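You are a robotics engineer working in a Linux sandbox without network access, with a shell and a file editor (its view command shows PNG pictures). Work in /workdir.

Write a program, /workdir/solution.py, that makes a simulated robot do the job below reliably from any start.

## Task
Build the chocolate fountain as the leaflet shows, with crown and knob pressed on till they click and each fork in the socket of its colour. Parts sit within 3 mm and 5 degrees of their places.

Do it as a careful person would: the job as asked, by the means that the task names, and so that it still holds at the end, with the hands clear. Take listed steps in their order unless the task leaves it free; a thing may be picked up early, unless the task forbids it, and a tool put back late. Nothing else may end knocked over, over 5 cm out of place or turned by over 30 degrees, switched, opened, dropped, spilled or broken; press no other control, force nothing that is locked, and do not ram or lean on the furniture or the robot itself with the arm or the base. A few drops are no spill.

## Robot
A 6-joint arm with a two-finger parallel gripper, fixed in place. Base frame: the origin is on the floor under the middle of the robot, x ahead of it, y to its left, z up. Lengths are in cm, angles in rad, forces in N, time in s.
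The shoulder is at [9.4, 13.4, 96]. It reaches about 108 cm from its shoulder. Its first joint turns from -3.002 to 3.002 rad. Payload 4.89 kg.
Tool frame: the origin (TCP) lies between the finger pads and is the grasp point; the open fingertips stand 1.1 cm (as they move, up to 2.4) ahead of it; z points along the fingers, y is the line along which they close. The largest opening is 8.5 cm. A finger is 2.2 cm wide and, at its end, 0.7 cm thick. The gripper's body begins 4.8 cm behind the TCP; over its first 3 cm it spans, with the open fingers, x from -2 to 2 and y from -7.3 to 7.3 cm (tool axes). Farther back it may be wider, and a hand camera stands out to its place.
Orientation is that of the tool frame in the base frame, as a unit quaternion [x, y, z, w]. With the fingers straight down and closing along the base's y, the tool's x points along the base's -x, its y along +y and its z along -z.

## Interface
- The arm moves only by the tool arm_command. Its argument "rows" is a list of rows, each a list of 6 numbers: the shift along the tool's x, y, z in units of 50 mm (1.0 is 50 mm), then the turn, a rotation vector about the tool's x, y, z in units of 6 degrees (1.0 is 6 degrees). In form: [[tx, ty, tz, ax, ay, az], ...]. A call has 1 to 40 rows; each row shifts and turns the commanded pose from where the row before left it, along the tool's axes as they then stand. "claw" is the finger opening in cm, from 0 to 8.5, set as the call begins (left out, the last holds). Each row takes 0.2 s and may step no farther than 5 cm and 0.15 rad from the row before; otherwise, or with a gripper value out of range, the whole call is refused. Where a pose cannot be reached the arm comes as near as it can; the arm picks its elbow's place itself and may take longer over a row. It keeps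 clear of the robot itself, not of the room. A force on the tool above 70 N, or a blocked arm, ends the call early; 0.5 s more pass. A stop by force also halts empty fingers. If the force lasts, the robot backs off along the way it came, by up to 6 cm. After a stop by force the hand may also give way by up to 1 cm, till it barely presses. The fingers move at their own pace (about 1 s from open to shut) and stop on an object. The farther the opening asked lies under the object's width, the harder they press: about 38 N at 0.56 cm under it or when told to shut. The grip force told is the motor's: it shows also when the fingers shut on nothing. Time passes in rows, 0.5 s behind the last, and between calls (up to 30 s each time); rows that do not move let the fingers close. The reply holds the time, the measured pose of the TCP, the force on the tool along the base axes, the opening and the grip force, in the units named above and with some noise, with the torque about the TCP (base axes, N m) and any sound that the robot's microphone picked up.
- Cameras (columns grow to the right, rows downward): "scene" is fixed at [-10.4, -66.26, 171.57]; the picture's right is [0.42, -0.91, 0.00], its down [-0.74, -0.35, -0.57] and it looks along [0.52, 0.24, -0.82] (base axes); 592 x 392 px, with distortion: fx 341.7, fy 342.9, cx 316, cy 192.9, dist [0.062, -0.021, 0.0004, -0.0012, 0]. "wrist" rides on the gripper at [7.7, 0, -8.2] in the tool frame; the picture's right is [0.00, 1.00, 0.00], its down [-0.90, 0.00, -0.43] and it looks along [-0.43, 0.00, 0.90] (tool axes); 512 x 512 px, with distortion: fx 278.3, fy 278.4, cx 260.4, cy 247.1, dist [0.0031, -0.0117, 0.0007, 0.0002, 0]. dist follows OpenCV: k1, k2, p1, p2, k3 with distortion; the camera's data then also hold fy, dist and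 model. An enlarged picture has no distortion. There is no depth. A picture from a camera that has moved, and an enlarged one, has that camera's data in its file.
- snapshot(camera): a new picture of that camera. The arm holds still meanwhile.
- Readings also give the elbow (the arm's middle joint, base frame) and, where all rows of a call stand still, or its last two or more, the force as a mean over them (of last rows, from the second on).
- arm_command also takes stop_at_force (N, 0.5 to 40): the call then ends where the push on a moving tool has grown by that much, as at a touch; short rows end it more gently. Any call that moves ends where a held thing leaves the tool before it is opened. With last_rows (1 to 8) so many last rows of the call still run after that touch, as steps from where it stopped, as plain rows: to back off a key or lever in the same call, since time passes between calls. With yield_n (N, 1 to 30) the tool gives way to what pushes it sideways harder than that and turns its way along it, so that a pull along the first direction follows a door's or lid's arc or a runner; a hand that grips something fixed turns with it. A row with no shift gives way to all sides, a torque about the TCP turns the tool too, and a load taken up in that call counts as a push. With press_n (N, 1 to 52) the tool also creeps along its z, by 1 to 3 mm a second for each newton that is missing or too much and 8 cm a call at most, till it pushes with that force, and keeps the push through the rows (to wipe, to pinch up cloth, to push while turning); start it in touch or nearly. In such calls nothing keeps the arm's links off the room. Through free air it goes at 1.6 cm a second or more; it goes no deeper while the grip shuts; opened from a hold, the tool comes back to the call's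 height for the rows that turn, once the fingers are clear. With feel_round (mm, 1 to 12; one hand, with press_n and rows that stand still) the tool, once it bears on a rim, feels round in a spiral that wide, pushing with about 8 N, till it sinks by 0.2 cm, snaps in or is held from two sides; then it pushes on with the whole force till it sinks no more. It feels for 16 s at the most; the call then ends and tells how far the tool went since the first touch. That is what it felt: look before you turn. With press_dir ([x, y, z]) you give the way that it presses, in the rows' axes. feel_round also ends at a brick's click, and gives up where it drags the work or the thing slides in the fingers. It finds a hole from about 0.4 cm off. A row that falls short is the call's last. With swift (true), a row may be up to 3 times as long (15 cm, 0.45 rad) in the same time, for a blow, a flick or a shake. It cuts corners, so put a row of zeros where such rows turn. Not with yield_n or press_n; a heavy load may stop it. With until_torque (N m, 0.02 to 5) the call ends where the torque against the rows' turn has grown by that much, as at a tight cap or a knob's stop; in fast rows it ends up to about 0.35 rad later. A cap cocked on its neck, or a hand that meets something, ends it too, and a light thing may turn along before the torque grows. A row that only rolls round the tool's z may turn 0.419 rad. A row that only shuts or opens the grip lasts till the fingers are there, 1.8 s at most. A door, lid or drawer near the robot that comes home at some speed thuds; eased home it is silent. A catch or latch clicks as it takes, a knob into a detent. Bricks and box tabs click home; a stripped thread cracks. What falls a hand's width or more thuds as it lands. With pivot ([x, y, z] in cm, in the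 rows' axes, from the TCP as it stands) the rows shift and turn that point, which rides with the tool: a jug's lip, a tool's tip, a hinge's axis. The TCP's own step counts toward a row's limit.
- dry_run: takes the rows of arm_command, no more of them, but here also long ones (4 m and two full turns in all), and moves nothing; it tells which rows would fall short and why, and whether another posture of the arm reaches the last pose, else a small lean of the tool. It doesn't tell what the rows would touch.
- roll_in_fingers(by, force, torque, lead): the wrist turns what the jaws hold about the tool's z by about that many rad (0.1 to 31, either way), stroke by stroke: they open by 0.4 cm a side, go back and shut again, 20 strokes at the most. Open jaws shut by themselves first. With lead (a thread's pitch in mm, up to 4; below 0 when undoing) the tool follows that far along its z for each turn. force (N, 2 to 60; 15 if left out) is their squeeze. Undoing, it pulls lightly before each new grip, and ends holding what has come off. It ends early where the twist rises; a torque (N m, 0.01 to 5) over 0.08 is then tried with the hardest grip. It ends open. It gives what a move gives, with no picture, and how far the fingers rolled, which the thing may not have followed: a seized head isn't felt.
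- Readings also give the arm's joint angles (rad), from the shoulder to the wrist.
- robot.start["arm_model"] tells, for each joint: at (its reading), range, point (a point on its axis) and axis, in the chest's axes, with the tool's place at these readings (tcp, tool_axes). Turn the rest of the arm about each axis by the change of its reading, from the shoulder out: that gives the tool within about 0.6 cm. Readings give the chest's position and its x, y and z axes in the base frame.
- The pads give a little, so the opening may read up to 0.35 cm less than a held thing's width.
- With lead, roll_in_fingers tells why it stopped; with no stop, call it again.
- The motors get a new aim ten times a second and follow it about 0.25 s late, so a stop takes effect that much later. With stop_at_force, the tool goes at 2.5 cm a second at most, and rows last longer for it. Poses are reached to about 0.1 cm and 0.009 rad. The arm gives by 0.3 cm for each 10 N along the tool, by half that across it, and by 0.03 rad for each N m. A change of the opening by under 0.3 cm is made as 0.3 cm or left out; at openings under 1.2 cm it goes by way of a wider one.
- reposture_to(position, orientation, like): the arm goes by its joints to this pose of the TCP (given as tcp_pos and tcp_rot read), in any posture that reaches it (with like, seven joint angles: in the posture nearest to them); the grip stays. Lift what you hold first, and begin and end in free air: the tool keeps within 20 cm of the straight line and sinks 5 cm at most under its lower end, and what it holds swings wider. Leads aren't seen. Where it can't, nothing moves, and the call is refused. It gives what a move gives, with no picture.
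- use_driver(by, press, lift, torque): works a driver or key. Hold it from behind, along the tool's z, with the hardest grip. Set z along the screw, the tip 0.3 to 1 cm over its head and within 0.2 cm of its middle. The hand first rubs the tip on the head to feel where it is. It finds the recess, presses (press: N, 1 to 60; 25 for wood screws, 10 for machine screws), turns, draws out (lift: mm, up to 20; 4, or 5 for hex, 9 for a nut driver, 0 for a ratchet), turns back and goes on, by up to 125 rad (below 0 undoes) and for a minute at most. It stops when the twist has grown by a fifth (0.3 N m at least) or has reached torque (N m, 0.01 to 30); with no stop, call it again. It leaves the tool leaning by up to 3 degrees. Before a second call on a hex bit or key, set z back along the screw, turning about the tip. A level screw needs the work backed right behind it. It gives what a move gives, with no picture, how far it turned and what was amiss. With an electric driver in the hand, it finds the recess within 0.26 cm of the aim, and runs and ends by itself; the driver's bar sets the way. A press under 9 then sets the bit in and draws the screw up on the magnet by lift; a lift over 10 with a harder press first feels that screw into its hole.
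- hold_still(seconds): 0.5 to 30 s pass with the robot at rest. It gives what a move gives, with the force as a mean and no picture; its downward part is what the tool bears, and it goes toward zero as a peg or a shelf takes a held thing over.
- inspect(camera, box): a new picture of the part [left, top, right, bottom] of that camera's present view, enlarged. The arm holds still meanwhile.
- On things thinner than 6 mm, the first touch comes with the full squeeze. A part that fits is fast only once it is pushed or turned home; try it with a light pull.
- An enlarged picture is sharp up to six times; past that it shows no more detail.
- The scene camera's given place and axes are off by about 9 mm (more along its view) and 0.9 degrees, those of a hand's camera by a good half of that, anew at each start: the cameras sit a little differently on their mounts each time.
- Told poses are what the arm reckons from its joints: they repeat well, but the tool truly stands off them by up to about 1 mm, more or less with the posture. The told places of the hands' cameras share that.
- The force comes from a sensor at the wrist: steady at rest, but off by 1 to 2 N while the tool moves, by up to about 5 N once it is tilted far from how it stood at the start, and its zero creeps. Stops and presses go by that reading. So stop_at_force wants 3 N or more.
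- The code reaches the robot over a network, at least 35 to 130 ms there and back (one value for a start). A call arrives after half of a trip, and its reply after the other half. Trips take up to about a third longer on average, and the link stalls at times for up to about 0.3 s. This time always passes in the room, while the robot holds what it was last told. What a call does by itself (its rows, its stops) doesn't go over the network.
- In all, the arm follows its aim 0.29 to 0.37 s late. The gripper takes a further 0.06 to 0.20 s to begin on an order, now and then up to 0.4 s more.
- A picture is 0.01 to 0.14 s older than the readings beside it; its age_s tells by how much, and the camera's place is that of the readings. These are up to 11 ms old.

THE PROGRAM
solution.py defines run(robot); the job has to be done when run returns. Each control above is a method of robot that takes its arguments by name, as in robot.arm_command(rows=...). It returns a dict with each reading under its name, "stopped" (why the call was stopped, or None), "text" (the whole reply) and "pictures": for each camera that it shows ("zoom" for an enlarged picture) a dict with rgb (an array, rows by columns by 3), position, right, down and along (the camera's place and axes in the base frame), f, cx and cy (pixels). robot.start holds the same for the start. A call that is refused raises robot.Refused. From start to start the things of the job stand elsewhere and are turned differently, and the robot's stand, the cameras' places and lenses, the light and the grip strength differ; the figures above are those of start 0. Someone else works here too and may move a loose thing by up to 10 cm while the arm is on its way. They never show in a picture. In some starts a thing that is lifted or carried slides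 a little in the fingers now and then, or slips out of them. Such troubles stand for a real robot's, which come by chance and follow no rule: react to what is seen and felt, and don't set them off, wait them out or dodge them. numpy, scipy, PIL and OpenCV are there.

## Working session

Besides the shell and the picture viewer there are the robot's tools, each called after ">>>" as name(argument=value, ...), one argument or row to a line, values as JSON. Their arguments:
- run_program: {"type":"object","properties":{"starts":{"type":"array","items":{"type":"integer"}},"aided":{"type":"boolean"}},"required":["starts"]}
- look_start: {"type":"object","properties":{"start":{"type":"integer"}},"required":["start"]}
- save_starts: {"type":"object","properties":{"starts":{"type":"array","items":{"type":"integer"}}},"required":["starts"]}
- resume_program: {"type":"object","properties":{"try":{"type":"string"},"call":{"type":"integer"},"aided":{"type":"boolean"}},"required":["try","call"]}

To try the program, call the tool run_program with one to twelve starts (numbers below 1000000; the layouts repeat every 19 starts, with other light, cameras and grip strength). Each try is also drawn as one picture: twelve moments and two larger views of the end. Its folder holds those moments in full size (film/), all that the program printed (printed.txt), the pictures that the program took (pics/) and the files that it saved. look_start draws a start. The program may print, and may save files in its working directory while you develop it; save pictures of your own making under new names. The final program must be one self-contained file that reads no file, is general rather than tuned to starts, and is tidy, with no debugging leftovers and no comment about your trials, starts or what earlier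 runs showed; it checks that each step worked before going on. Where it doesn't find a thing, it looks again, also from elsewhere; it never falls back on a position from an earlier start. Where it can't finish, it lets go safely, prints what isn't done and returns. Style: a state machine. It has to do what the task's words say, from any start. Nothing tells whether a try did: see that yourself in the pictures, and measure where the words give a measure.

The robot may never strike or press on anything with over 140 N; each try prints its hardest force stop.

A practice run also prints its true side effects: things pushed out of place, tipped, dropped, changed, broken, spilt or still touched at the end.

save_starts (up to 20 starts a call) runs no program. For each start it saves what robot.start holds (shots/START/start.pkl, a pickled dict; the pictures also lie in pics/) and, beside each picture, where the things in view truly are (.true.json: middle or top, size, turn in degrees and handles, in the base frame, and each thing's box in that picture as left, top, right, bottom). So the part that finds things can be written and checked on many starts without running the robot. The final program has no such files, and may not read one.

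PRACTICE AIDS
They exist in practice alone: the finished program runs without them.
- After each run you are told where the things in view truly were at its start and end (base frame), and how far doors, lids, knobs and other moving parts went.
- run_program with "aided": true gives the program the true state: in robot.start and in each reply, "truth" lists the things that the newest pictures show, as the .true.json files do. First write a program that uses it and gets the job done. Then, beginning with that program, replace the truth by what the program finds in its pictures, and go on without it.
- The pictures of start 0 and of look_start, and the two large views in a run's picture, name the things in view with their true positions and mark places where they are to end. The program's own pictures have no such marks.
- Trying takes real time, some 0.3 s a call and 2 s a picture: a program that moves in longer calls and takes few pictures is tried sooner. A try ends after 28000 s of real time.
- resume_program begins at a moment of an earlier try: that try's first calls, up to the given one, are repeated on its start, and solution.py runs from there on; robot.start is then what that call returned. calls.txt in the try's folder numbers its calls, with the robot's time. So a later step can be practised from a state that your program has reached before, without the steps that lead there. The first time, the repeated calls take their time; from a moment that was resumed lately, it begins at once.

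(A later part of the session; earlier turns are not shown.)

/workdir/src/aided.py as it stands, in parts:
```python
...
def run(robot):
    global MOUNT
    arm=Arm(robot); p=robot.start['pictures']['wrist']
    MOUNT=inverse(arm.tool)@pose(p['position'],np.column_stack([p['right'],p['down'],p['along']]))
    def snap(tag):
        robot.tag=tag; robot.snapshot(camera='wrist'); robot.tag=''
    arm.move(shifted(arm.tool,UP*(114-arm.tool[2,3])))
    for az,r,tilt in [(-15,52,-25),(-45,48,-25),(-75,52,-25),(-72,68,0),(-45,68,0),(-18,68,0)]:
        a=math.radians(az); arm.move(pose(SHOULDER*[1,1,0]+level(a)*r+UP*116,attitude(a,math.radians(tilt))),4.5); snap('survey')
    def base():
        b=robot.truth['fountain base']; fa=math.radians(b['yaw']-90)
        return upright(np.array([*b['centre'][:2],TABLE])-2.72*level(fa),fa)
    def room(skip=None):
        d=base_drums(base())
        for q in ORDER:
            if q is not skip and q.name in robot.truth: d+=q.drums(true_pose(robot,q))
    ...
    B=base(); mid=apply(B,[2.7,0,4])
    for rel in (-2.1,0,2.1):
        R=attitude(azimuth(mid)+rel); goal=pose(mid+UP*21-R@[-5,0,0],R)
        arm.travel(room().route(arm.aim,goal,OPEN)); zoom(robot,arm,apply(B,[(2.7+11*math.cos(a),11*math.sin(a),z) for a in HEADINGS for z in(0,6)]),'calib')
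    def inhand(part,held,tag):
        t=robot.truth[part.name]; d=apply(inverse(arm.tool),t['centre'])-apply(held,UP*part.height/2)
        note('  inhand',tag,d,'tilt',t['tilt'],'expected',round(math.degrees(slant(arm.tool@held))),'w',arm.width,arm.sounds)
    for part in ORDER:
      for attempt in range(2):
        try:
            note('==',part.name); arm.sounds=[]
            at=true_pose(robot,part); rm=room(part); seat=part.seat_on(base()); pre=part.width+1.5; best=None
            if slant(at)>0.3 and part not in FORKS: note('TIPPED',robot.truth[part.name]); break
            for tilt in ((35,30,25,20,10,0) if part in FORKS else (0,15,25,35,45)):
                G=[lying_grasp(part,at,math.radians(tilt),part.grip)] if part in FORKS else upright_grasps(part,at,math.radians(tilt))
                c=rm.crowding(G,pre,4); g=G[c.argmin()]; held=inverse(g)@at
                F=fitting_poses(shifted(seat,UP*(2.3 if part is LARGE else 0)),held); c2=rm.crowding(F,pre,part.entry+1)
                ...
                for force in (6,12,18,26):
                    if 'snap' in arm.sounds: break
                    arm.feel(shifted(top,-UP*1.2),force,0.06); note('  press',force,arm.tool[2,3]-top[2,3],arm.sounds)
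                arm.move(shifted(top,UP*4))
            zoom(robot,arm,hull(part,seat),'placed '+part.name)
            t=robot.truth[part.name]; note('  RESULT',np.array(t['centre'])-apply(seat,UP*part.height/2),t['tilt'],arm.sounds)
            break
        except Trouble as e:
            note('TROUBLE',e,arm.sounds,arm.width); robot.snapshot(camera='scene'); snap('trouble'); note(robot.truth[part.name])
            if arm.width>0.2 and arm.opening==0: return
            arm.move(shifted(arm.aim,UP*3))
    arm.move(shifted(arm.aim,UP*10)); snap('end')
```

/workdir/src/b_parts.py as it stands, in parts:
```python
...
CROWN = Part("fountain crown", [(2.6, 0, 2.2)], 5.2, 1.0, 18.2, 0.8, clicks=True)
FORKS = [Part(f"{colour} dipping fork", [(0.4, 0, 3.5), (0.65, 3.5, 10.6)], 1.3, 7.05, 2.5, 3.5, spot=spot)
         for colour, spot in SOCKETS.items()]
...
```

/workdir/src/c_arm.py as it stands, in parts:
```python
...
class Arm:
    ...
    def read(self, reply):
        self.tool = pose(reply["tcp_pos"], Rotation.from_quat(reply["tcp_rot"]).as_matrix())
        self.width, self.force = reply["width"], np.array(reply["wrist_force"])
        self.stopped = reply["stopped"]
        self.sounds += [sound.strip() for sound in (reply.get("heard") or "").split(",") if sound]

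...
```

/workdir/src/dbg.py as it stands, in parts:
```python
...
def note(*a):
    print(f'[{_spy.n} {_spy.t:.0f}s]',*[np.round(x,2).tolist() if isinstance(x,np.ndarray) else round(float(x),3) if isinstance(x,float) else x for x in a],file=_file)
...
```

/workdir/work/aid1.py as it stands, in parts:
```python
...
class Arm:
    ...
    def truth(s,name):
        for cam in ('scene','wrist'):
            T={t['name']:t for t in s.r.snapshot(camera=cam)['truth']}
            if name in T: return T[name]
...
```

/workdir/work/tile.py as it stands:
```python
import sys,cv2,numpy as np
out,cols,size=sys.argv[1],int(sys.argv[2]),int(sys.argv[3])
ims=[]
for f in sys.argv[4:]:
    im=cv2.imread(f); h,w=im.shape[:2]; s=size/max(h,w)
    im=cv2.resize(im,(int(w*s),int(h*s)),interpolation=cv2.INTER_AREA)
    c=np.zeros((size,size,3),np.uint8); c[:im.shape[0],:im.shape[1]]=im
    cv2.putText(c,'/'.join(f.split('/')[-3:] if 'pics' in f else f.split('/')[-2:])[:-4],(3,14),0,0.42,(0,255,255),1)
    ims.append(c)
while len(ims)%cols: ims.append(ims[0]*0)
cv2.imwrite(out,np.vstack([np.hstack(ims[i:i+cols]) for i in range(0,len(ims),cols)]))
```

```bash
cd /workdir && ls runs runs/009_start20 && cat runs/009_start20/log.txt | head -120 && ls runs/009_start20/pics | head -20 && cat shots/1/pics/*wrist*.true.json | head -60
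```

```text
runs:
002_start1
003_start1
004_start1
005_start1
006_start1
007_start7
008_start1
009_start20
009_start29

runs/009_start20:
calls.txt
film
film.png
log.pkl
log.txt
pics
printed.txt
solution.py
[13 15s] {'name': 'leaflet', 'centre': [74.3, -56.1, 87.3], 'size': [42.0, 19.3, 26.5], 'yaw': -136.0, 'tilt': 0, 'foot_top_z': [74.0, 100.5]} {'name': 'fork rest', 'centre': [46.3, -19.1, 74.9], 'size': [16.0, 9.0, 1.9], 'yaw': -136.0, 'tilt': 0, 'foot_top_z': [74.0, 75.9]} {'name': 'auger stand', 'centre': [35.4, -52.6, 75.2], 'size': [5.6, 5.6, 2.4], 'yaw': -118.0, 'tilt': 0, 'foot_top_z': [74.0, 76.4]}
[19 30s] == speed knob
[19 30s] plan 37.703 0 0.109 37.594 [0.01]
[27 44s]   inhand gripped [0.02, 0.1, -0.0] tilt 0 expected 0 w 2.35 []
[29 45s]   inhand lifted [0.05, 0.11, -0.02] tilt 0 expected 0 w 2.35 []
[31 50s]   inhand over [0.06, 0.02, -0.01] tilt 0 expected 0 w 2.35 []
[34 52s]   down True 0.97 [0.3, -0.4, 0.4] [] 
[34 52s]   inhand down [0.07, 0.07, -0.03] tilt 0 expected 0 w 2.35 []
[39 63s]   press 6 0.198 []
[40 66s]   press 12 0.188 []
[41 69s]   press 18 0.098 ['snap']
[43 70s]   RESULT [0.03, -0.17, 0.0] 0 ['snap']
[43 70s] == fountain basin
[43 70s] plan 0.551 0 0.004 0.548 [0.01]
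[51 82s]   inhand gripped [0.05, 0.09, -0.0] tilt 0 expected 0 w 0.44 []
[53 84s]   inhand lifted [0.02, 0.13, 0.28] tilt 4 expected 1 w 0.44 []
[55 88s]   inhand over [-0.03, 0.17, 0.27] tilt 3 expected 0 w 0.44 []
[56 88s] SLID [0.14, 0.09, -0.27]
[58 92s]   down False -0.09 [1.4, 1.3, 3.3] [] 
[58 92s]   inhand down [0.03, 0.1, 0.18] tilt 1 expected 1 w 0.44 []
[61 95s]   RESULT [-0.08, -0.08, 0.0] 0 []
[61 95s] == auger
[61 95s] plan 0.037 0 0.032 0.006 [-0.06]
[69 108s]   inhand gripped [-0.0, -0.0, -0.0] tilt 0 expected 0 w 2.21 []
[71 110s]   inhand lifted [-0.03, 0.03, 0.02] tilt 0 expected 0 w 2.21 []
[73 112s]   inhand over [-0.12, 0.07, -0.0] tilt 0 expected 0 w 2.21 []
[76 116s]   down True 0.0 [0.7, 0.7, 0.9] [] 
[76 116s]   inhand down [-0.05, -0.02, 0.0] tilt 0 expected 0 w 2.21 []
[79 120s]   RESULT [0.02, -0.08, -0.0] 0 []
[79 120s] == fountain column
[79 120s] plan 16.257 0 0.006 16.251 [-0.01]
[87 131s]   inhand gripped [-0.0, -0.0, 0.0] tilt 0 expected 0 w 3.28 []
[89 132s]   inhand lifted [-0.03, 0.04, -0.03] tilt 0 expected 0 w 3.28 []
[91 136s]   inhand over [-0.03, 0.1, -0.0] tilt 0 expected 0 w 3.28 []
[95 150s]   down True -0.0 [0.5, -0.3, 1.0] [] 
[95 150s]   inhand down [-0.04, 0.08, -0.0] tilt 0 expected 0 w 3.28 []
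[98 153s]   RESULT [0.02, 0.02, 0.0] 0 []
[98 153s] == large tier
[98 153s] plan 33.818 0 0.033 33.785 [-0.07]
[106 165s]   inhand gripped [-0.03, 0.09, -0.1] tilt 0 expected 0 w 5.17 []
[108 166s]   inhand lifted [-0.07, 0.07, -0.0] tilt 0 expected 0 w 5.17 []
[110 171s]   inhand over [-0.06, 0.06, -0.08] tilt 0 expected 0 w 5.17 []
[113 179s]   down False 2.26 [-0.2, 0.4, -0.2] [] 
[113 179s]   inhand down [0.02, 0.12, -0.04] tilt 0 expected 0 w 5.17 []
[116 182s]   RESULT [0.12, 0.02, 0.0] 0 []
[116 182s] == medium tier
[116 182s] plan 35.186 0 0.034 35.152 [0.07]
[124 195s]   inhand gripped [0.05, 0.09, -0.1] tilt 0 expected 0 w 4.68 []
[126 196s]   inhand lifted [-0.08, 0.07, -0.05] tilt 0 expected 0 w 4.68 []
[128 203s]   inhand over [-0.01, 0.09, -0.02] tilt 0 expected 0 w 4.68 []
[131 210s]   down True -0.01 [-0.3, -0.1, 0.9] [] 
[131 210s]   inhand down [-0.0, 0.04, -0.11] tilt 0 expected 0 w 4.68 []
[134 213s]   RESULT [0.02, 0.02, 0.0] 0 []
[134 213s] == small tier
[134 213s] plan 28.285 0 0.01 28.274 [-0.02]
[142 225s]   inhand gripped [0.0, -0.0, 0.0] tilt 0 expected 0 w 4.16 []
[144 226s]   inhand lifted [0.0, 0.0, -0.03] tilt 0 expected 0 w 4.16 []
[146 232s]   inhand over [-0.04, -0.03, -0.04] tilt 0 expected 0 w 4.16 []
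[149 237s]   down True 0.0 [0.3, -0.3, 1.2] [] 
[149 237s]   inhand down [-0.03, -0.01, -0.1] tilt 0 expected 0 w 4.16 []
[152 240s]   RESULT [0.02, -0.08, 0.0] 0 []
[152 240s] == fountain crown
[152 240s] plan 1.407 0 0.003 1.403 [-0.01]
[161 255s]   inhand gripped [-0.0, -0.0, 0.0] tilt 0 expected 0 w 5.08 []
[163 256s]   inhand lifted [-0.0, -0.02, 0.02] tilt 0 expected 0 w 5.08 []
[165 263s]   inhand over [-0.07, 0.0, -0.05] tilt 0 expected 0 w 5.08 []
[168 266s]   down True 0.12 [1.0, 0.1, 1.1] [] 
[168 266s]   inhand down [-0.09, -0.03, 0.02] tilt 0 expected 0 w 5.08 []
[173 277s]   press 6 0.158 []
[174 280s]   press 12 0.028 ['snap']
[176 281s]   RESULT [0.02, 0.02, 0.0] 0 ['snap']
[176 281s] == blue dipping fork
[176 281s] plan 60.467 10 31.439 4.028 [0.01]
[184 294s]   inhand gripped [-0.07, -0.07, 0.01] tilt 90 expected 90 w 1.28 []
[186 295s]   inhand lifted [-0.06, 0.01, -0.03] tilt 90 expected 90 w 1.28 []
[188 301s]   inhand over [-0.2, -0.04, -0.01] tilt 0 expected 0 w 1.28 []
[189 301s] SLID [0.06, 0.0, -0.2]
[191 307s]   down True -0.145 [-1.0, 0.4, 1.0] [] 
[191 307s]   inhand down [-0.17, -0.06, -0.04] tilt 0 expected 0 w 1.28 []
[194 310s]   RESULT [0.02, -0.02, -0.1] 0 []
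[194 310s] == green dipping fork
[194 310s] plan 33.225 20 17.793 0.432 [0.24]
[204 328s]   inhand gripped [0.0, 0.0, 0.0] tilt 90 expected 90 w 1.28 []
[206 329s]   inhand lifted [-0.04, 0.01, -0.04] tilt 90 expected 90 w 1.28 []
[208 335s]   inhand over [-0.12, 0.05, -0.05] tilt 0 expected 0 w 1.28 []
[211 341s]   down True 0.036 [-0.1, -1.3, 1.3] [] 
[211 341s]   inhand down [-0.17, 0.05, -0.05] tilt 1 expected 0 w 1.28 []
[214 344s]   RESULT [0.13, 0.08, -0.1] 0 []
[214 344s] == yellow dipping fork
[214 344s] plan 36.087 0 0.196 0.892 [-0.09]
[222 359s]   inhand gripped [-0.07, 0.07, -0.0] tilt 90 expected 90 w 1.28 []
[224 360s]   inhand lifted [-0.08, 0.02, -0.05] tilt 90 expected 90 w 1.28 []
[227 373s]   inhand over [-0.22, 0.07, -0.13] tilt 0 expected 0 w 1.28 []
[228 373s] SLID [0.08, 0.13, -0.22]
[230 379s]   down False -0.121 [0.2, -1.8, 3.2] [] 
[230 379s]   inhand down [-0.2, 0.05, -0.12] tilt 0 expected 0 w 1.28 []
[233 382s]   RESULT [-0.02, -0.07, -0.1] 0 []
[233 382s] == red dipping fork
[233 382s] plan 46.317 10 0.686 20.631 [0.12]
[242 402s]   inhand gripped [0.0, -0.0, -0.0] tilt 90 expected 90 w 1.28 []
[244 404s]   inhand lifted [0.03, -0.02, -0.03] tilt 90 expected 90 w 1.28 []
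[246 413s]   inhand over [-0.14, -0.05, 0.04] tilt 0 expected 0 w 1.28 []
[251 420s]   down True 0.055 [0.7, -0.3, 1.1] [] 
[251 420s]   inhand down [-0.15, -0.05, 0.06] tilt 0 expected 0 w 1.28 []
[254 424s]   RESULT [-0.02, -0.08, -0.1] 0 []
[256 425s] cpu 4.242
000_scene.json
000_scene.png
000_wrist.json
000_wrist.png
003_wrist.json
003_wrist.png
006_wrist.json
006_wrist.png
008_wrist.json
008_wrist.png
010_wrist.json
010_wrist.png
013_wrist.json
013_wrist.png
015_wrist.json
015_wrist.png
018_zoom.json
018_zoom.png
020_zoom.json
020_zoom.png
{"time_s": 0.0, "things": [{"name": "fountain base", "centre": [50.0, -42.8, 77.5], "size": [22.0, 20.6, 7.0], "yaw": 135.0, "tilt": 0, "foot_top_z": [74.0, 81.0], "box": [-13, 41, 1, 101]}, {"name": "fountain basin", "centre": [70.3, -30.1, 75.7], "size": [15.8, 15.8, 3.4], "yaw": -146.0, "tilt": 0, "foot_top_z": [74.0, 77.4], "box": [-15, 168, 115, 291]}, {"name": "auger", "centre": [35.4, -52.6, 81.0], "size": [2.2, 2.2, 12.8], "yaw": -118.0, "tilt": 0, "foot_top_z": [74.6, 87.4]}, {"name": "fountain column", "centre": [33.3, -37.4, 81.1], "size": [4.6, 4.6, 14.2], "yaw": 40.0, "tilt": 0, "foot_top_z": [74.0, 88.2]}, {"name": "large tier", "centre": [40.9, -71.8, 75.2], "size": [11.6, 11.6, 2.5], "yaw": 33.0, "tilt": 0, "foot_top_z": [74.0, 76.5]}, {"name": "medium tier", "centre": [89.8, -26.2, 75.2], "size": [9.5, 9.5, 2.5], "yaw": 46.0, "tilt": 0, "foot_top_z": [74.0, 76.5], "box": [87, 314, 129, 350]}, {"name": "small tier", "centre": [62.9, -7.7, 75.2], "size": [7.3, 7.3, 2.5], "yaw": -120.0, "tilt": 0, "foot_top_z": [74.0, 76.5], "box": [193, 139, 254, 201]}, {"name": "green dipping fork", "centre": [50.5, -14.7, 76.0], "size": [1.3, 1.3, 10.6], "yaw": -136.0, "tilt": 90, "foot_top_z": [75.3, 76.8], "box": [110, -7, 182,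 91]}, {"name": "red dipping fork", "centre": [47.6, -17.5, 76.0], "size": [1.3, 1.3, 10.6], "yaw": -136.0, "tilt": 90, "foot_top_z": [75.3, 76.8], "box": [75, -26, 144, 59]}, {"name": "blue dipping fork", "centre": [44.7, -20.3, 76.0], "size": [1.3, 1.3, 10.6], "yaw": -136.0, "tilt": 90, "foot_top_z": [75.3, 76.8], "box": [40, -25, 82, 25]}, {"name": "yellow dipping fork", "centre": [41.8, -23.2, 76.0], "size": [1.3, 1.3, 10.6], "yaw": -136.0, "tilt": 90, "foot_top_z": [75.3, 76.8], "box": [2, -20, 14, -11]}, {"name": "fountain crown", "centre": [78.7, 0.3, 75.1], "size": [5.0, 5.0, 2.2], "yaw": -165.0, "tilt": 0, "foot_top_z": [74.0, 76.2], "box": [265, 268, 302, 304]}, {"name": "speed knob", "centre": [69.3, 3.3, 74.9], "size": [2.4, 2.4, 1.8], "yaw": -68.0, "tilt": 0, "foot_top_z": [74.0, 75.8], "box": [299, 212, 319, 233]}, {"name": "fork rest", "centre": [46.3, -19.1, 74.9], "size": [16.0, 9.0, 1.9], "yaw": -136.0, "tilt": 0, "foot_top_z": [74.0, 75.9], "box": [9, -27, 191, 101]}]}
```

View /workdir/start0/pics/000_scene.png

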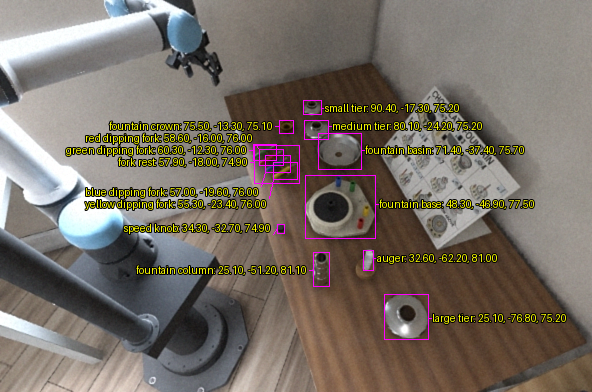

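```bash
cd /workdir && python3 - <<'E'
s=open('src/aided.py').read()
s=s.replace("[(-15,52,-25),(-45,48,-25),(-75,52,-25),(-72,68,0),(-45,68,0),(-18,68,0)]","[(-15,52,-25),(-45,48,-25),(-75,52,-25),(-72,68,0),(-45,68,0),(-18,68,0),(-45,55,18)]")
s=s.replace("for attempt in range(2):","for attempt in range(3):")
s=s.replace("note('TROUBLE',e,arm.sounds,arm.width); robot.snapshot(camera='scene'); snap('trouble'); note(robot.truth[part.name])","note('TROUBLE',e,arm.sounds,arm.width,arm.tool[:3,3]); robot.hold_still(seconds=1.5); robot.snapshot(camera='scene'); snap('trouble'); note(robot.truth[part.name])")
s=s.replace("            if arm.width>0.2 and arm.opening==0: return\n","            if arm.width>0.2 and arm.opening==0 and 'left the tool' not in str(e): return\n")
open('src/aided.py','w').write(s)
s=open('src/b_parts.py').read()
s=s.replace("1.3, 7.05, 2.5, 3.5","1.3, 7.05, 2.4, 3.5")
open('src/b_parts.py','w').write(s)
E
cat src/a_head.py src/b_parts.py src/c_arm.py src/aided.py src/dbg.py > solution.py; python3 -m py_compile solution.py; df -h /workdir | tail -1; du -sh runs/009_start20
```

```text
/dev/vda        252G  1.6G   80G   2% /
29M	runs/009_start20
```

>>> run_program(
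  starts=[21,22,23,24,25,26,27,28,29,30],
  aided=true,
)

```text
start 21: the program ran to its end; ended at 432 s after 263 calls; force stops 0; side effects: none; picture: runs/010_start21/film.png
truly, at the start (base frame, cm): fountain base middle [54.2, -41.9, 77.5], turned -30.0 degrees; fountain basin middle [72.4, -28.2, 75.7], turned -133.0 degrees; auger middle [32.7, -46.2, 81.0], turned -114.0 degrees; fountain column middle [24.5, -57.3, 81.1], turned 165.0 degrees; large tier middle [43.1, -62.3, 75.2], turned -139.0 degrees; medium tier middle [88.0, -20.3, 75.2], turned -155.0 degrees; small tier middle [96.8, -3.2, 75.2], turned 112.0 degrees; green dipping fork middle [68.9, -9.7, 76.0], turned -133.0 degrees; red dipping fork middle [66.2, -12.6, 76.0], turned -133.0 degrees; blue dipping fork middle [63.5, -15.5, 76.0], turned -133.0 degrees; yellow dipping fork middle [60.6, -18.6, 76.0], turned -133.0 degrees; fountain crown middle [93.4, 8.4, 75.1], turned 50.0 degrees; speed knob middle [45.7, -21.6, 74.9], turned 70.0 degrees; auger stand middle [32.7, -46.2, 75.2], turned -114.0 degrees
truly, at the end (base frame, cm): fountain base middle [54.2, -41.9, 77.5], turned -30.0 degrees; fountain basin middle [55.5, -39.6, 80.2], turned -143.0 degrees; auger middle [55.5, -39.6, 85.6], turned -94.0 degrees; fountain column middle [55.6, -39.6, 85.9], turned -167.0 degrees; large tier middle [55.6, -39.6, 83.8], turned -102.0 degrees; medium tier middle [55.6, -39.6, 87.0], turned 175.0 degrees; small tier middle [55.6, -39.6, 90.0], turned 70.0 degrees; green dipping fork middle [55.1, -50.9, 81.7], turned 155.0 degrees; red dipping fork middle [44.8, -40.8, 81.7], turned 96.0 degrees; blue dipping fork middle [59.9, -49.5, 81.7], turned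 166.0 degrees; yellow dipping fork middle [46.1, -45.7, 81.7], turned 156.0 degrees; fountain crown middle [55.6, -39.6, 93.3], turned 0.0 degrees; speed knob middle [50.3, -48.7, 76.9], turned 45.0 degrees; auger stand middle [32.7, -46.2, 75.2], turned -114.0 degrees; leaflet middle [77.4, -55.7, 87.3], turned -137.0 degrees; fork rest middle [65.2, -13.9, 74.9], turned -133.0 degrees

start 22: the program crashed; ended at 19 s after 15 calls; force stops 0; side effects: none; picture: runs/010_start22/film.png
truly, at the start (base frame, cm): fountain base middle [41.3, -55.8, 77.5], turned -135.0 degrees; fountain basin middle [69.1, -46.5, 75.7], turned -113.0 degrees; auger middle [27.8, -66.3, 81.0], turned -99.0 degrees; fountain column middle [23.1, -76.0, 81.1], turned -39.0 degrees; large tier middle [50.0, -84.5, 75.2], turned 167.0 degrees; medium tier middle [83.0, -33.5, 75.2], turned -90.0 degrees; small tier middle [97.9, -24.2, 75.2], turned 2.0 degrees; green dipping fork middle [58.3, -26.5, 76.0], turned -156.0 degrees; red dipping fork middle [54.6, -28.1, 76.0], turned -156.0 degrees; blue dipping fork middle [51.0, -29.8, 76.0], turned -156.0 degrees; yellow dipping fork middle [47.2, -31.5, 76.0], turned -156.0 degrees; fountain crown middle [67.9, -10.5, 75.1], turned 4.0 degrees; speed knob middle [80.4, -7.8, 74.9], turned 146.0 degrees; fork rest middle [52.8, -29.2, 74.9], turned -156.0 degrees
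truly, at the end (base frame, cm): fountain base middle [41.3, -55.8, 77.5], turned -135.0 degrees; fountain basin middle [69.1, -46.5, 75.7], turned -113.0 degrees; auger middle [27.8, -66.3, 81.0], turned -99.0 degrees; fountain column middle [23.1, -76.0, 81.1], turned -39.0 degrees; large tier middle [50.0, -84.5, 75.2], turned 167.0 degrees; medium tier middle [83.0, -33.5, 75.2], turned -90.0 degrees; small tier middle [97.9, -24.2, 75.2], turned 2.0 degrees; green dipping fork middle [58.3, -26.5, 76.0], turned -156.0 degrees; red dipping fork middle [54.6, -28.1, 76.0], turned -156.0 degrees; blue dipping fork middle [51.0, -29.8, 76.0], turned -156.0 degrees; yellow dipping fork middle [47.2, -31.5, 76.0], turned -156.0 degrees; fountain crown middle [67.9, -10.5, 75.1], turned 4.0 degrees; speed knob middle [80.4, -7.8, 74.9], turned 146.0 degrees; fork rest middle [52.8, -29.2, 74.9], turned -156.0 degrees
Traceback (most recent call last):
  File "solution.py", line 498, in run
    try: _run(_spy)
         ~~~~^^^^^^
  File "solution.py", line 415, in run
    note(robot.truth['leaflet'],robot.truth.get('fork rest'),robot.truth.get('auger stand'))
         ~~~~~~~~~~~^^^^^^^^^^^
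KeyError: 'leaflet'

start 23: the program ran to its end; ended at 468 s after 263 calls; force stops 0; side effects: none; picture: runs/010_start23/film.png
truly, at the start (base frame, cm): fountain base middle [36.4, -58.6, 77.5], turned 138.0 degrees; fountain basin middle [67.2, -45.6, 75.7], turned -133.0 degrees; auger middle [25.4, -71.4, 81.0], turned -108.0 degrees; fountain column middle [13.3, -87.7, 81.1], turned 10.0 degrees; large tier middle [34.4, -86.8, 75.2], turned 76.0 degrees; medium tier middle [85.2, -17.2, 75.2], turned 4.0 degrees; small tier middle [60.5, -20.9, 75.2], turned -81.0 degrees; green dipping fork middle [54.3, -33.8, 76.0], turned -125.0 degrees; red dipping fork middle [52.0, -37.1, 76.0], turned -125.0 degrees; blue dipping fork middle [49.7, -40.4, 76.0], turned -125.0 degrees; yellow dipping fork middle [47.3, -43.7, 76.0], turned -125.0 degrees; fountain crown middle [78.8, -38.7, 75.1], turned 50.0 degrees; speed knob middle [94.8, -51.7, 74.9], turned -169.0 degrees; fork rest middle [50.9, -38.9, 74.9], turned -125.0 degrees
truly, at the end (base frame, cm): fountain base middle [36.4, -58.6, 77.5], turned 138.0 degrees; fountain basin middle [34.5, -60.7, 80.2], turned -153.0 degrees; auger middle [34.6, -60.6, 85.6], turned -97.0 degrees; fountain column middle [34.6, -60.7, 85.9], turned 20.0 degrees; large tier middle [34.6, -60.6, 83.8], turned 73.0 degrees; medium tier middle [34.5, -60.6, 87.0], turned -56.0 degrees; small tier middle [34.5, -60.7, 90.0], turned -121.0 degrees; green dipping fork middle [37.4, -49.8, 81.7], turned -54.0 degrees; red dipping fork middle [45.4, -61.7, 81.7], turned -85.0 degrees; blue dipping fork middle [32.3, -50.0, 81.7], turned -14.0 degrees; yellow dipping fork middle [45.2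, -56.7, 81.7], turned -105.0 degrees; fountain crown middle [34.6, -60.7, 93.3], turned 10.0 degrees; speed knob middle [42.0, -52.6, 77.5], turned 167.0 degrees; leaflet middle [71.3, -70.7, 87.3], turned -135.0 degrees; auger stand middle [25.4, -71.4, 75.2], turned -108.0 degrees; fork rest middle [51.0, -38.9, 74.9], turned -125.0 degrees

start 24: the program ran to its end; ended at 455 s after 268 calls; force stops 0; side effects: none; picture: runs/010_start24/film.png
truly, at the start (base frame, cm): fountain base middle [47.4, -39.4, 77.5], turned 122.0 degrees; fountain basin middle [70.8, -30.3, 75.7], turned 42.0 degrees; auger middle [28.8, -54.5, 81.0], turned -154.0 degrees; fountain column middle [18.7, -45.1, 81.1], turned 77.0 degrees; large tier middle [36.8, -66.7, 75.2], turned 5.0 degrees; medium tier middle [93.3, -19.0, 75.2], turned -35.0 degrees; small tier middle [68.3, -0.3, 75.2], turned -38.0 degrees; green dipping fork middle [63.1, -10.5, 76.0], turned -135.0 degrees; red dipping fork middle [60.2, -13.3, 76.0], turned -135.0 degrees; blue dipping fork middle [57.3, -16.1, 76.0], turned -135.0 degrees; yellow dipping fork middle [54.4, -19.0, 76.0], turned -135.0 degrees; fountain crown middle [79.5, -6.9, 75.1], turned -180.0 degrees; speed knob middle [102.0, -11.8, 74.9], turned -155.0 degrees; auger stand middle [28.8, -54.5, 75.2], turned -154.0 degrees
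truly, at the end (base frame, cm): fountain base middle [47.4, -39.4, 77.5], turned 122.0 degrees; fountain basin middle [45.1, -40.9, 80.2], turned 12.0 degrees; auger middle [45.2, -40.9, 85.6], turned -134.0 degrees; fountain column middle [45.1, -40.9, 85.9], turned 109.0 degrees; large tier middle [45.2, -40.8, 83.8], turned 30.0 degrees; medium tier middle [45.1, -40.8, 87.0], turned -75.0 degrees; small tier middle [45.1, -40.8, 90.0], turned -89.0 degrees; green dipping fork middle [50.8, -31.1, 81.7], turned -62.0 degrees; red dipping fork middle [55.2, -44.9, 81.7], turned -175.0 degrees; blue dipping fork middle [45.9, -29.9, 81.7], turned -25.0 degrees; yellow dipping fork middle [56.4, -40.0, 81.7], turned -116.0 degrees; fountain crown middle [45.1, -40.9, 93.3], turned 140.0 degrees; speed knob middle [54.0, -35.3, 76.9], turned -165.0 degrees; leaflet middle [75.5, -60.2, 87.3], turned -134.0 degrees; auger stand middle [28.8, -54.5, 75.2], turned -154.0 degrees; fork rest middle [58.9, -14.9, 74.9], turned -135.0 degrees

start 25: the program ran to its end; ended at 454 s after 266 calls; force stops 0; side effects: fountain red is still touched; picture: runs/010_start25/film.png
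truly, at the start (base frame, cm): fountain base middle [28.6, -53.4, 77.5], turned -48.0 degrees; fountain basin middle [58.2, -43.1, 75.7], turned -132.0 degrees; auger middle [12.7, -63.0, 81.0], turned -151.0 degrees; fountain column middle [44.9, -63.4, 81.1], turned 140.0 degrees; large tier middle [36.5, -78.9, 75.2], turned -29.0 degrees; medium tier middle [64.3, -15.0, 75.2], turned 57.0 degrees; small tier middle [79.6, -5.9, 75.2], turned 9.0 degrees; green dipping fork middle [49.0, -28.5, 76.0], turned -135.0 degrees; red dipping fork middle [46.2, -31.3, 76.0], turned -135.0 degrees; blue dipping fork middle [43.4, -34.2, 76.0], turned -135.0 degrees; yellow dipping fork middle [40.5, -37.1, 76.0], turned -135.0 degrees; fountain crown middle [66.1, -27.5, 75.1], turned 54.0 degrees; speed knob middle [51.4, -18.2, 74.9], turned 71.0 degrees; fork rest middle [44.9, -32.9, 74.9], turned -135.0 degrees
truly, at the end (base frame, cm): fountain base middle [28.6, -53.4, 77.5], turned -48.0 degrees; fountain basin middle [30.6, -51.6, 80.2], turned -160.0 degrees; auger middle [30.6, -51.6, 85.6], turned -131.0 degrees; fountain column middle [30.6, -51.5, 85.9], turned 130.0 degrees; large tier middle [30.6, -51.6, 83.8], turned -28.0 degrees; medium tier middle [30.5, -51.6, 87.0], turned 14.0 degrees; small tier middle [30.5, -51.6, 90.0], turned -51.0 degrees; green dipping fork middle [26.7, -62.2, 81.7], turned 135.0 degrees; red dipping fork middle [21.0, -48.1, 87.5], turned 93.0 degrees; blue dipping fork middle [31.7, -62.4, 81.7], turned 156.0 degrees; yellow dipping fork middle [19.6, -54.4, 81.7], turned 136.0 degrees; fountain crown middle [30.6, -51.6, 93.3], turned 11.0 degrees; speed knob middle [22.8, -58.6, 76.9], turned 18.0 degrees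; auger stand middle [12.7, -63.0, 75.2], turned -151.0 degrees; fork rest middle [45.0, -32.8, 74.9], turned -135.0 degrees

start 26: the program ran to its end; ended at 455 s after 266 calls; force stops 0; side effects: none; picture: runs/010_start26/film.png
truly, at the start (base frame, cm): fountain base middle [38.7, -40.1, 77.5], turned -164.0 degrees; fountain basin middle [73.5, -24.1, 75.7], turned 138.0 degrees; auger middle [17.4, -58.1, 81.0], turned -138.0 degrees; fountain column middle [10.6, -67.6, 81.1], turned 24.0 degrees; large tier middle [28.8, -68.2, 75.2], turned 115.0 degrees; medium tier middle [90.2, -15.0, 75.2], turned 159.0 degrees; small tier middle [62.2, 1.2, 75.2], turned 44.0 degrees; green dipping fork middle [60.8, -14.5, 76.0], turned -140.0 degrees; red dipping fork middle [57.8, -17.1, 76.0], turned -140.0 degrees; blue dipping fork middle [54.8, -19.7, 76.0], turned -140.0 degrees; yellow dipping fork middle [51.6, -22.4, 76.0], turned -140.0 degrees; fountain crown middle [75.6, 4.7, 75.1], turned -35.0 degrees; speed knob middle [93.5, -2.9, 74.9], turned -173.0 degrees; fork rest middle [56.4, -18.6, 74.9], turned -140.0 degrees; leaflet middle [60.5, -55.9, 87.3], turned -137.0 degrees; auger stand middle [17.4, -58.1, 75.2], turned -138.0 degrees
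truly, at the end (base frame, cm): fountain base middle [38.7, -40.1, 77.5], turned -164.0 degrees; fountain basin middle [39.4, -42.8, 80.2], turned 89.0 degrees; auger middle [39.5, -42.7, 85.6], turned -118.0 degrees; fountain column middle [39.5, -42.7, 85.9], turned 54.0 degrees; large tier middle [39.5, -42.6, 83.8], turned 125.0 degrees; medium tier middle [39.5, -42.7, 87.0], turned 109.0 degrees; small tier middle [39.4, -42.7, 90.0], turned -16.0 degrees; green dipping fork middle [31.7, -34.5, 81.7], turned -25.0 degrees; red dipping fork middle [46.2, -34.1, 81.7], turned -64.0 degrees; blue dipping fork middle [29.2, -38.9, 81.7], turned 106.0 degrees; yellow dipping fork middle [41.7, -31.6, 81.7], turned -44.0 degrees; fountain crown middle [39.5, -42.7, 93.3], turned -99.0 degrees; speed knob middle [36.6, -32.6, 76.9], turned 176.0 degrees; leaflet middle [60.5, -55.9, 87.3], turned -137.0 degrees; fork rest middle [56.5, -18.5, 74.9], turned -140.0 degrees

start 27: the program ran to its end; ended at 455 s after 255 calls; force stops 0; side effects: none; picture: runs/010_start27/film.png
truly, at the start (base frame, cm): fountain base middle [39.1, -47.6, 77.5], turned -135.0 degrees; fountain basin middle [61.7, -40.6, 75.7], turned 44.0 degrees; auger middle [21.0, -54.5, 81.0], turned -154.0 degrees; fountain column middle [49.0, -58.8, 81.1], turned 128.0 degrees; large tier middle [30.7, -70.8, 75.2], turned -61.0 degrees; medium tier middle [80.9, -29.6, 75.2], turned 153.0 degrees; small tier middle [80.5, -12.1, 75.2], turned 153.0 degrees; green dipping fork middle [53.3, -17.4, 76.0], turned -135.0 degrees; red dipping fork middle [50.5, -20.2, 76.0], turned -135.0 degrees; blue dipping fork middle [47.7, -23.1, 76.0], turned -135.0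 degrees; yellow dipping fork middle [44.8, -26.0, 76.0], turned -135.0 degrees; fountain crown middle [64.9, 0.4, 75.1], turned 41.0 degrees; speed knob middle [30.3, -31.5, 74.9], turned 37.0 degrees; fork rest middle [49.2, -21.8, 74.9], turned -135.0 degrees; leaflet middle [60.4, -74.5, 87.3], turned -136.0 degrees; auger stand middle [21.0, -54.5, 75.2], turned -154.0 degrees
truly, at the end (base frame, cm): fountain base middle [39.1, -47.6, 77.5], turned -135.0 degrees; fountain basin middle [41.0, -49.6, 80.2], turned 23.0 degrees; auger middle [41.0, -49.5, 85.6], turned -134.0 degrees; fountain column middle [41.0, -49.5, 85.9], turned 118.0 degrees; large tier middle [41.0, -49.5, 83.8], turned -51.0 degrees; medium tier middle [41.1, -49.5, 87.0], turned 112.0 degrees; small tier middle [41.0, -49.5, 90.0], turned 104.0 degrees; green dipping fork middle [30.2, -46.1, 81.7], turned 85.0 degrees; red dipping fork middle [42.8, -38.7, 81.7], turned -64.0 degrees; blue dipping fork middle [30.2, -51.3, 81.7], turned 116.0 degrees; yellow dipping fork middle [37.7, -38.8, 81.7], turned -65.0 degrees; fountain crown middle [41.0, -49.5, 93.3], turned -18.0 degrees; speed knob middle [33.6, -42.1, 76.9], turned -73.0 degrees; fork rest middle [49.1, -21.9, 74.9], turned -135.0 degrees; auger stand middle [21.0, -54.5, 75.2], turned -154.0 degrees; leaflet middle [60.4, -74.5, 87.3], turned -136.0 degrees

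start 28: the program ran to its end; ended at 441 s after 257 calls; force stops 0; side effects: none; picture: runs/010_start28/film.png
truly, at the start (base frame, cm): fountain base middle [43.4, -51.1, 77.5], turned -138.0 degrees; fountain basin middle [70.0, -35.8, 75.7], turned -140.0 degrees; auger middle [25.8, -64.7, 81.0], turned -133.0 degrees; fountain column middle [17.4, -75.7, 81.1], turned -134.0 degrees; large tier middle [38.1, -75.3, 75.2], turned -138.0 degrees; medium tier middle [92.1, -30.3, 75.2], turned -56.0 degrees; small tier middle [84.3, -19.0, 75.2], turned 15.0 degrees; green dipping fork middle [57.6, -18.4, 76.0], turned -108.0 degrees; red dipping fork middle [56.4, -22.2, 76.0], turned -108.0 degrees; blue dipping fork middle [55.2, -26.0, 76.0], turned -108.0 degrees; yellow dipping fork middle [53.9, -29.9, 76.0], turned -108.0 degrees; fountain crown middle [76.0, -3.5, 75.1], turned -179.0 degrees; speed knob middle [73.1, -12.7, 74.9], turned -168.0 degrees; fork rest middle [56.0, -24.2, 74.9], turned -108.0 degrees
truly, at the end (base frame, cm): fountain base middle [43.4, -51.1, 77.5], turned -138.0 degrees; fountain basin middle [45.1, -53.2, 80.2], turned -168.0 degrees; auger middle [45.2, -53.1, 85.6], turned -123.0 degrees; fountain column middle [45.2, -53.1, 85.9], turned -114.0 degrees; large tier middle [45.2, -53.2, 83.8], turned -120.0 degrees; medium tier middle [45.3, -53.1, 87.0], turned -96.0 degrees; small tier middle [45.3, -53.2, 90.0], turned -25.0 degrees; green dipping fork middle [34.6, -49.2, 81.7], turned 76.0 degrees; red dipping fork middle [47.5, -42.4, 81.7], turned -42.0 degrees; blue dipping fork middle [34.4, -54.4, 81.7], turned 116.0 degrees; yellow dipping fork middle [42.4, -42.2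, 81.7], turned -22.0 degrees; fountain crown middle [45.2, -53.1, 93.3], turned 118.0 degrees; speed knob middle [38.2, -45.4, 76.9], turned 37.0 degrees; fork rest middle [56.0, -24.1, 74.9], turned -108.0 degrees; leaflet middle [76.0, -62.7, 87.3], turned -137.0 degrees; auger stand middle [25.8, -64.7, 75.2], turned -133.0 degrees

start 29: the program crashed; ended at 17 s after 15 calls; force stops 0; side effects: none; picture: runs/010_start29/film.png
truly, at the start (base frame, cm): fountain base middle [56.4, -48.2, 77.5], turned -129.0 degrees; fountain basin middle [79.5, -35.2, 75.7], turned -137.0 degrees; auger middle [30.1, -47.8, 81.0], turned -138.0 degrees; fountain column middle [44.7, -30.7, 81.1], turned 13.0 degrees; large tier middle [45.5, -68.6, 75.2], turned 145.0 degrees; medium tier middle [91.3, -20.5, 75.2], turned -59.0 degrees; small tier middle [107.7, -15.8, 75.2], turned 64.0 degrees; green dipping fork middle [69.9, -19.6, 76.0], turned -165.0 degrees; red dipping fork middle [66.0, -20.7, 76.0], turned -165.0 degrees; blue dipping fork middle [62.2, -21.7, 76.0], turned -165.0 degrees; yellow dipping fork middle [58.2, -22.7, 76.0], turned -165.0 degrees; fountain crown middle [86.2, 1.0, 75.1], turned -118.0 degrees; speed knob middle [79.8, -13.5, 74.9], turned 40.0 degrees; fork rest middle [64.1, -21.4, 74.9], turned -165.0 degrees
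truly, at the end (base frame, cm): fountain base middle [56.4, -48.2, 77.5], turned -129.0 degrees; fountain basin middle [79.5, -35.2, 75.7], turned -137.0 degrees; auger middle [30.1, -47.8, 81.0], turned -138.0 degrees; fountain column middle [44.7, -30.7, 81.1], turned 13.0 degrees; large tier middle [45.5, -68.6, 75.2], turned 145.0 degrees; medium tier middle [91.3, -20.5, 75.2], turned -59.0 degrees; small tier middle [107.7, -15.8, 75.2], turned 64.0 degrees; green dipping fork middle [69.9, -19.6, 76.0], turned -165.0 degrees; red dipping fork middle [66.0, -20.7, 76.0], turned -165.0 degrees; blue dipping fork middle [62.2, -21.7, 76.0], turned -165.0 degrees; yellow dipping fork middle [58.2, -22.7, 76.0], turned -165.0 degrees; fountain crown middle [86.2, 1.0, 75.1], turned -118.0 degrees; speed knob middle [79.8, -13.5, 74.9], turned 40.0 degrees; auger stand middle [30.1, -47.8, 75.2], turned -138.0 degrees
Traceback (most recent call last):
  File "solution.py", line 498, in run
    try: _run(_spy)
         ~~~~^^^^^^
  File "solution.py", line 415, in run
    note(robot.truth['leaflet'],robot.truth.get('fork rest'),robot.truth.get('auger stand'))
         ~~~~~~~~~~~^^^^^^^^^^^
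KeyError: 'leaflet'

start 30: the program crashed; ended at 19 s after 15 calls; force stops 0; side effects: none; picture: runs/010_start30/film.png
truly, at the start (base frame, cm): fountain base middle [46.9, -65.1, 77.5], turned -23.0 degrees; fountain basin middle [66.1, -49.4, 75.7], turned -131.0 degrees; auger middle [21.5, -59.2, 81.0], turned -121.0 degrees; fountain column middle [30.7, -53.1, 81.1], turned -144.0 degrees; large tier middle [33.7, -86.0, 75.2], turned 135.0 degrees; medium tier middle [79.6, -40.8, 75.2], turned -131.0 degrees; small tier middle [94.5, -38.6, 75.2], turned -64.0 degrees; green dipping fork middle [48.3, -31.7, 76.0], turned -133.0 degrees; red dipping fork middle [45.6, -34.6, 76.0], turned -133.0 degrees; blue dipping fork middle [42.9, -37.6, 76.0], turned -133.0 degrees; yellow dipping fork middle [40.0, -40.6, 76.0], turned -133.0 degrees; fountain crown middle [87.0, -25.6, 75.1], turned 143.0 degrees; speed knob middle [73.4, -16.9, 74.9], turned 103.0 degrees; fork rest middle [44.3, -36.3, 74.9], turned -133.0 degrees; auger stand middle [21.5, -59.2, 75.2], turned -121.0 degrees
truly, at the end (base frame, cm): fountain base middle [46.9, -65.1, 77.5], turned -23.0 degrees; fountain basin middle [66.1, -49.4, 75.7], turned -131.0 degrees; auger middle [21.5, -59.2, 81.0], turned -121.0 degrees; fountain column middle [30.7, -53.1, 81.1], turned -144.0 degrees; large tier middle [33.7, -86.0, 75.2], turned 135.0 degrees; medium tier middle [79.6, -40.8, 75.2], turned -131.0 degrees; small tier middle [94.5, -38.6, 75.2], turned -64.0 degrees; green dipping fork middle [48.3, -31.7, 76.0], turned -133.0 degrees; red dipping fork middle [45.6, -34.6, 76.0], turned -133.0 degrees; blue dipping fork middle [42.9,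 -37.6, 76.0], turned -133.0 degrees; yellow dipping fork middle [40.0, -40.6, 76.0], turned -133.0 degrees; fountain crown middle [87.0, -25.6, 75.1], turned 143.0 degrees; speed knob middle [73.4, -16.9, 74.9], turned 103.0 degrees; fork rest middle [44.3, -36.3, 74.9], turned -133.0 degrees
Traceback (most recent call last):
  File "solution.py", line 498, in run
    try: _run(_spy)
         ~~~~^^^^^^
  File "solution.py", line 415, in run
    note(robot.truth['leaflet'],robot.truth.get('fork rest'),robot.truth.get('auger stand'))
         ~~~~~~~~~~~^^^^^^^^^^^
KeyError: 'leaflet'
```

```bash
cd /workdir && grep -hE "TROUBLE|MOVED|SLID|TIPPED|touched" runs/010_start2*/log.txt -H | cut -c1-200; for s in 23 25; do echo == $s; grep -A14 -E "== speed knob|== red" runs/010_start$s/log.txt | cut -c1-150; done
```

```text
runs/010_start21/log.txt:[27 43s] MOVED late [4.9, -2.2, 0.0]
runs/010_start21/log.txt:[65 98s] SLID [0.09, 0.14, -0.46]
runs/010_start23/log.txt:[61 110s] SLID [0.14, 0.08, -0.46]
runs/010_start24/log.txt:[58 98s] SLID [0.13, 0.1, -0.52]
runs/010_start24/log.txt:[126 214s] MOVED late [-5.9, 3.1, 0.0]
runs/010_start24/log.txt:[225 380s] SLID [-0.18, -0.01, -0.02]
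runs/010_start25/log.txt:[58 96s] SLID [0.13, -0.11, -0.44]
runs/010_start25/log.txt:[124 205s] MOVED [-5.7, 2.2, 0.0]
runs/010_start25/log.txt:[127 209s] MOVED [-0.8, 0.3, 0.0]
runs/010_start25/log.txt:[263 451s] TROUBLE the arm does not reach its aim [] 1.28 [19.52, -48.02, 90.29]
runs/010_start26/log.txt:[65 107s] SLID [0.28, 0.04, -0.61]
runs/010_start26/log.txt:[159 269s] SLID [0.12, 0.12, 0.06]
runs/010_start27/log.txt:[58 98s] SLID [0.07, 0.12, -0.52]
runs/010_start28/log.txt:[59 96s] SLID [0.19, -0.05, -0.44]
runs/010_start28/log.txt:[114 184s] SLID [0.02, 0.06, -0.36]
== 23
[21 34s] == speed knob
[21 34s] plan 149.21 35 1.735 42.475 [0.21]
[31 54s]   inhand gripped [0.01, 0.14, -0.01] tilt 0 expected 0 w 2.37 []
[33 56s]   inhand lifted [-0.02, 0.18, -0.05] tilt 0 expected 0 w 2.37 []
[35 62s]   inhand over [-0.07, 0.11, 0.03] tilt 0 expected 0 w 2.37 []
[38 65s]   down True 1.11 [-0.2, 0.1, 0.1] [] 
[38 65s]   inhand down [-0.05, 0.09, 0.05] tilt 0 expected 0 w 2.37 []
[43 75s]   press 6 0.778 []
[44 79s]   press 12 0.758 []
[45 83s]   press 18 0.728 []
[46 89s]   press 26 0.618 []
[48 90s]   RESULT [0.33, 0.14, 0.6] 29 []
[48 90s] == fountain basin
[48 90s] plan 1.043 0 0.096 0.947 [-0.19]
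[56 104s]   inhand gripped [0.05, 0.09, -0.0] tilt 0 expected 0 w 0.44 []
--
[241 430s] == red dipping fork
[241 430s] plan 2.574 35 0.173 2.401 [-0.35]
[251 447s]   inhand gripped [-0.06, 0.0, -0.08] tilt 90 expected 90 w 1.27 []
[253 449s]   inhand lifted [-0.05, 0.04, -0.09] tilt 90 expected 90 w 1.27 []
[255 456s]   inhand over [-0.03, -0.02, -0.1] tilt 0 expected 0 w 1.27 []
[258 462s]   down True -0.073 [-0.3, -0.5, 1.1] [] 
[258 462s]   inhand down [0.05, -0.01, -0.07] tilt 0 expected 0 w 1.27 []
[261 466s]   RESULT [-0.0, 0.05, 0.0] 0 []
[263 467s] cpu 4.862
== 25
[21 32s] == speed knob
[21 32s] plan 36.872 0 0.122 36.751 [0.04]
[29 46s]   inhand gripped [0.0, 0.0, -0.0] tilt 0 expected 0 w 2.39 []
[31 48s]   inhand lifted [-0.03, -0.02, 0.05] tilt 0 expected 0 w 2.39 []
[33 53s]   inhand over [-0.04, -0.01, 0.03] tilt 0 expected 0 w 2.39 []
[36 56s]   down True 1.01 [0.6, 0.5, 0.2] [] 
[36 56s]   inhand down [-0.02, 0.06, 0.01] tilt 0 expected 0 w 2.39 []
[41 67s]   press 6 0.128 []
[42 70s]   press 12 0.128 []
[43 74s]   press 18 0.018 ['snap']
[45 75s]   RESULT [0.06, 0.07, 0.0] 0 ['snap']
[45 75s] == fountain basin
[45 75s] plan 0.55 0 0.037 0.512 [-0.07]
[53 89s]   inhand gripped [-0.08, 0.06, -0.0] tilt 0 expected 0 w 0.32 []
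[55 91s]   inhand lifted [-0.15, 0.15, 0.45] tilt 4 expected 1 w 0.27 []
--
[246 422s] == red dipping fork
[246 422s] plan 13.282 30 6.599 1.683 [-0.17]
[255 439s]   inhand gripped [0.0, -0.0, 0.0] tilt 90 expected 90 w 1.28 []
[257 441s]   inhand lifted [-0.04, -0.05, 0.01] tilt 90 expected 90 w 1.28 []
[259 448s]   inhand over [-0.07, -0.05, 0.02] tilt 4 expected 4 w 1.28 []
[263 451s] TROUBLE the arm does not reach its aim [] 1.28 [19.52, -48.02, 90.29]
[266 453s] {'name': 'red dipping fork', 'centre': [21.0, -48.1, 87.5], 'size': [1.3, 1.3, 10.6], 'yaw': 93.0, 'tilt': 4, 'foot_top_z': [82.2, 92.9]}
[266 453s] cpu 5.939
```

```bash
cd /workdir && grep -A8 -E "== small" runs/010_start26/log.txt | cut -c1-150; grep -A8 -E "== fountain col" runs/010_start28/log.txt | cut -c1-150; grep -h "plan" runs/010_start2*/log.txt | awk '{print $4,$5,$6,$7}' | paste - - - - - - | column -t | cut -c1-200; python3 - <<'E'
import pickle
L=pickle.load(open('runs/010_start25/log.pkl','rb'))
for l in L[258:264]: print(l['n'],l['call'],l.get('text','')[:900]); print()
E
```

```text
[146 248s] == small tier
[146 248s] plan 28.372 0 0.022 28.35 [-0.04]
[154 262s]   inhand gripped [0.02, 0.1, 0.0] tilt 0 expected 0 w 4.12 []
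[156 263s]   inhand lifted [0.02, 0.11, -0.01] tilt 0 expected 0 w 4.12 []
[158 269s]   inhand over [0.07, 0.16, -0.06] tilt 0 expected 0 w 4.12 []
[159 269s] SLID [0.12, 0.12, 0.06]
[161 275s]   down True 0.06 [0.4, -0.1, 0.7] [] 
[161 275s]   inhand down [0.08, 0.07, -0.1] tilt 0 expected 0 w 4.12 []
[164 278s]   RESULT [-0.05, 0.01, 0.0] 0 []
[82 130s] == fountain column
[82 130s] plan 16.317 0 0.013 16.304 [-0.03]
[90 143s]   inhand gripped [0.0, 0.0, 0.0] tilt 0 expected 0 w 3.28 []
[92 145s]   inhand lifted [0.06, 0.0, 0.05] tilt 0 expected 0 w 3.28 []
[94 149s]   inhand over [0.06, 0.04, -0.06] tilt 0 expected 0 w 3.28 []
[98 164s]   down True -0.02 [-0.4, -0.6, 1.7] [] 
[98 164s]   inhand down [0.04, 0.01, -0.02] tilt 0 expected 0 w 3.28 []
[101 167s]   RESULT [-0.02, 0.02, 0.0] 0 []
[101 167s] == large tier
259 snapshot taken

260 inspect 2.99 times; it has an f, cx and cy of its own

261 arm_command t: 449.6
tcp_pos: [19.52, -48.02, 90.3]
tcp_rot: [0.884, -0.025, 0.467, 0.013]
wrist_force: [-0.8, -0.4, -1.6]
moment: [-0.02, -0.24, 0.02]
width: 1.28
finger_force: 33.3
joint angles: [-1.995, 0.236, 0.0, 2.157, 1.908, 0.691, 0.972]
elbow: [2.62, -9.31, 137.3]
out of reach, approached as far as the arm can: row 1 (row 1: the arm would meet the robot's body; short by 1.2 cm and 0.07 rad)
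joints allow a turn about the tool's z of: [2.094, -4.014]
chest position: [0.01, 0.02, 96.0]
chest axes: [[1.0, 0.0, 0.0], [0.0, 1.0, 0.0], [0.0, 0.0, 1.0]]

262 arm_command t: 450.4
tcp_pos: [19.52, -48.02, 90.29]
tcp_rot: [0.884, -0.025, 0.467, 0.013]
wrist_force: [-1.1, -0.2, -2.1]
moment: [-0.04, -0.31, 0.01]
width: 1.28
finger_force: 34.2
joint angles: [-1.995, 0.236, 0.0, 2.157, 1.908, 0.691, 0.972]
elbow: [2.62, -9.31, 137.3]
out of reach, approached as far as the arm can: row 1 (row 1: the arm would meet the robot's body; short by 1.2 cm and 0.07 rad)
joints allow a turn about the tool's z of: [2.094, -4.014]
chest position: [0.01, 0.02, 96.0]
chest axes: [[1.0, 0.0, 0.0], [0.0, 1.0, 0.0], [0.0, 0.0, 1.0]]

263 arm_command t: 451.4
tcp_pos: [19.52, -48.02, 90.29]
tcp_rot: [0.884, -0.025, 0.467, 0.013]
wrist_force: [-1.0, -0.5, -1.8]
moment: [-0.02, -0.28, 0.03]
width: 1.28
finger_force: 33.7
joint angles: [-1.995, 0.236, 0.0, 2.157, 1.908, 0.691, 0.972]
elbow: [2.62, -9.31, 137.3]
out of reach, approached as far as the arm can: row 1 (row 1: the arm would meet the robot's body; short by 1.2 cm and 0.07 rad)
joints allow a turn about the tool's z of: [2.094, -4.014]
chest position: [0.01, 0.02, 96.0]
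chest axes: [[1.0, 0.0, 0.0], [0.0, 1.0, 0.0], [0.0, 0.0, 1.0]]

264 hold_still t: 453.4
tcp_pos: [19.52, -48.02, 90.29]
tcp_rot: [0.884, -0.025, 0.467, 0.013]
wrist_force: [-1.1, -0.1, -1.8]
mean force: [-0.82, -0.27, -1.72]
moment: [-0.04, -0.27, 0.01]
width: 1.28
finger_force: 33.8
joint angles: [-1.995, 0.236, 0.0, 2.157, 1.908, 0.691, 0.972]
elbow: [2.62, -9.31, 137.3]
chest position: [0.01, 0.02, 96.0]
chest axes: [[1.0, 0.0, 0.0], [0.0, 1.0, 0.0], [0.0, 0.0, 1.0]]
bash: column: command not found
```

```bash
cd /workdir && python3 work/tile.py /tmp/t.png 4 400 $(ls runs/010_start23/pics/*.png | sed -n 3,18p)
```

```text
(no output)
```

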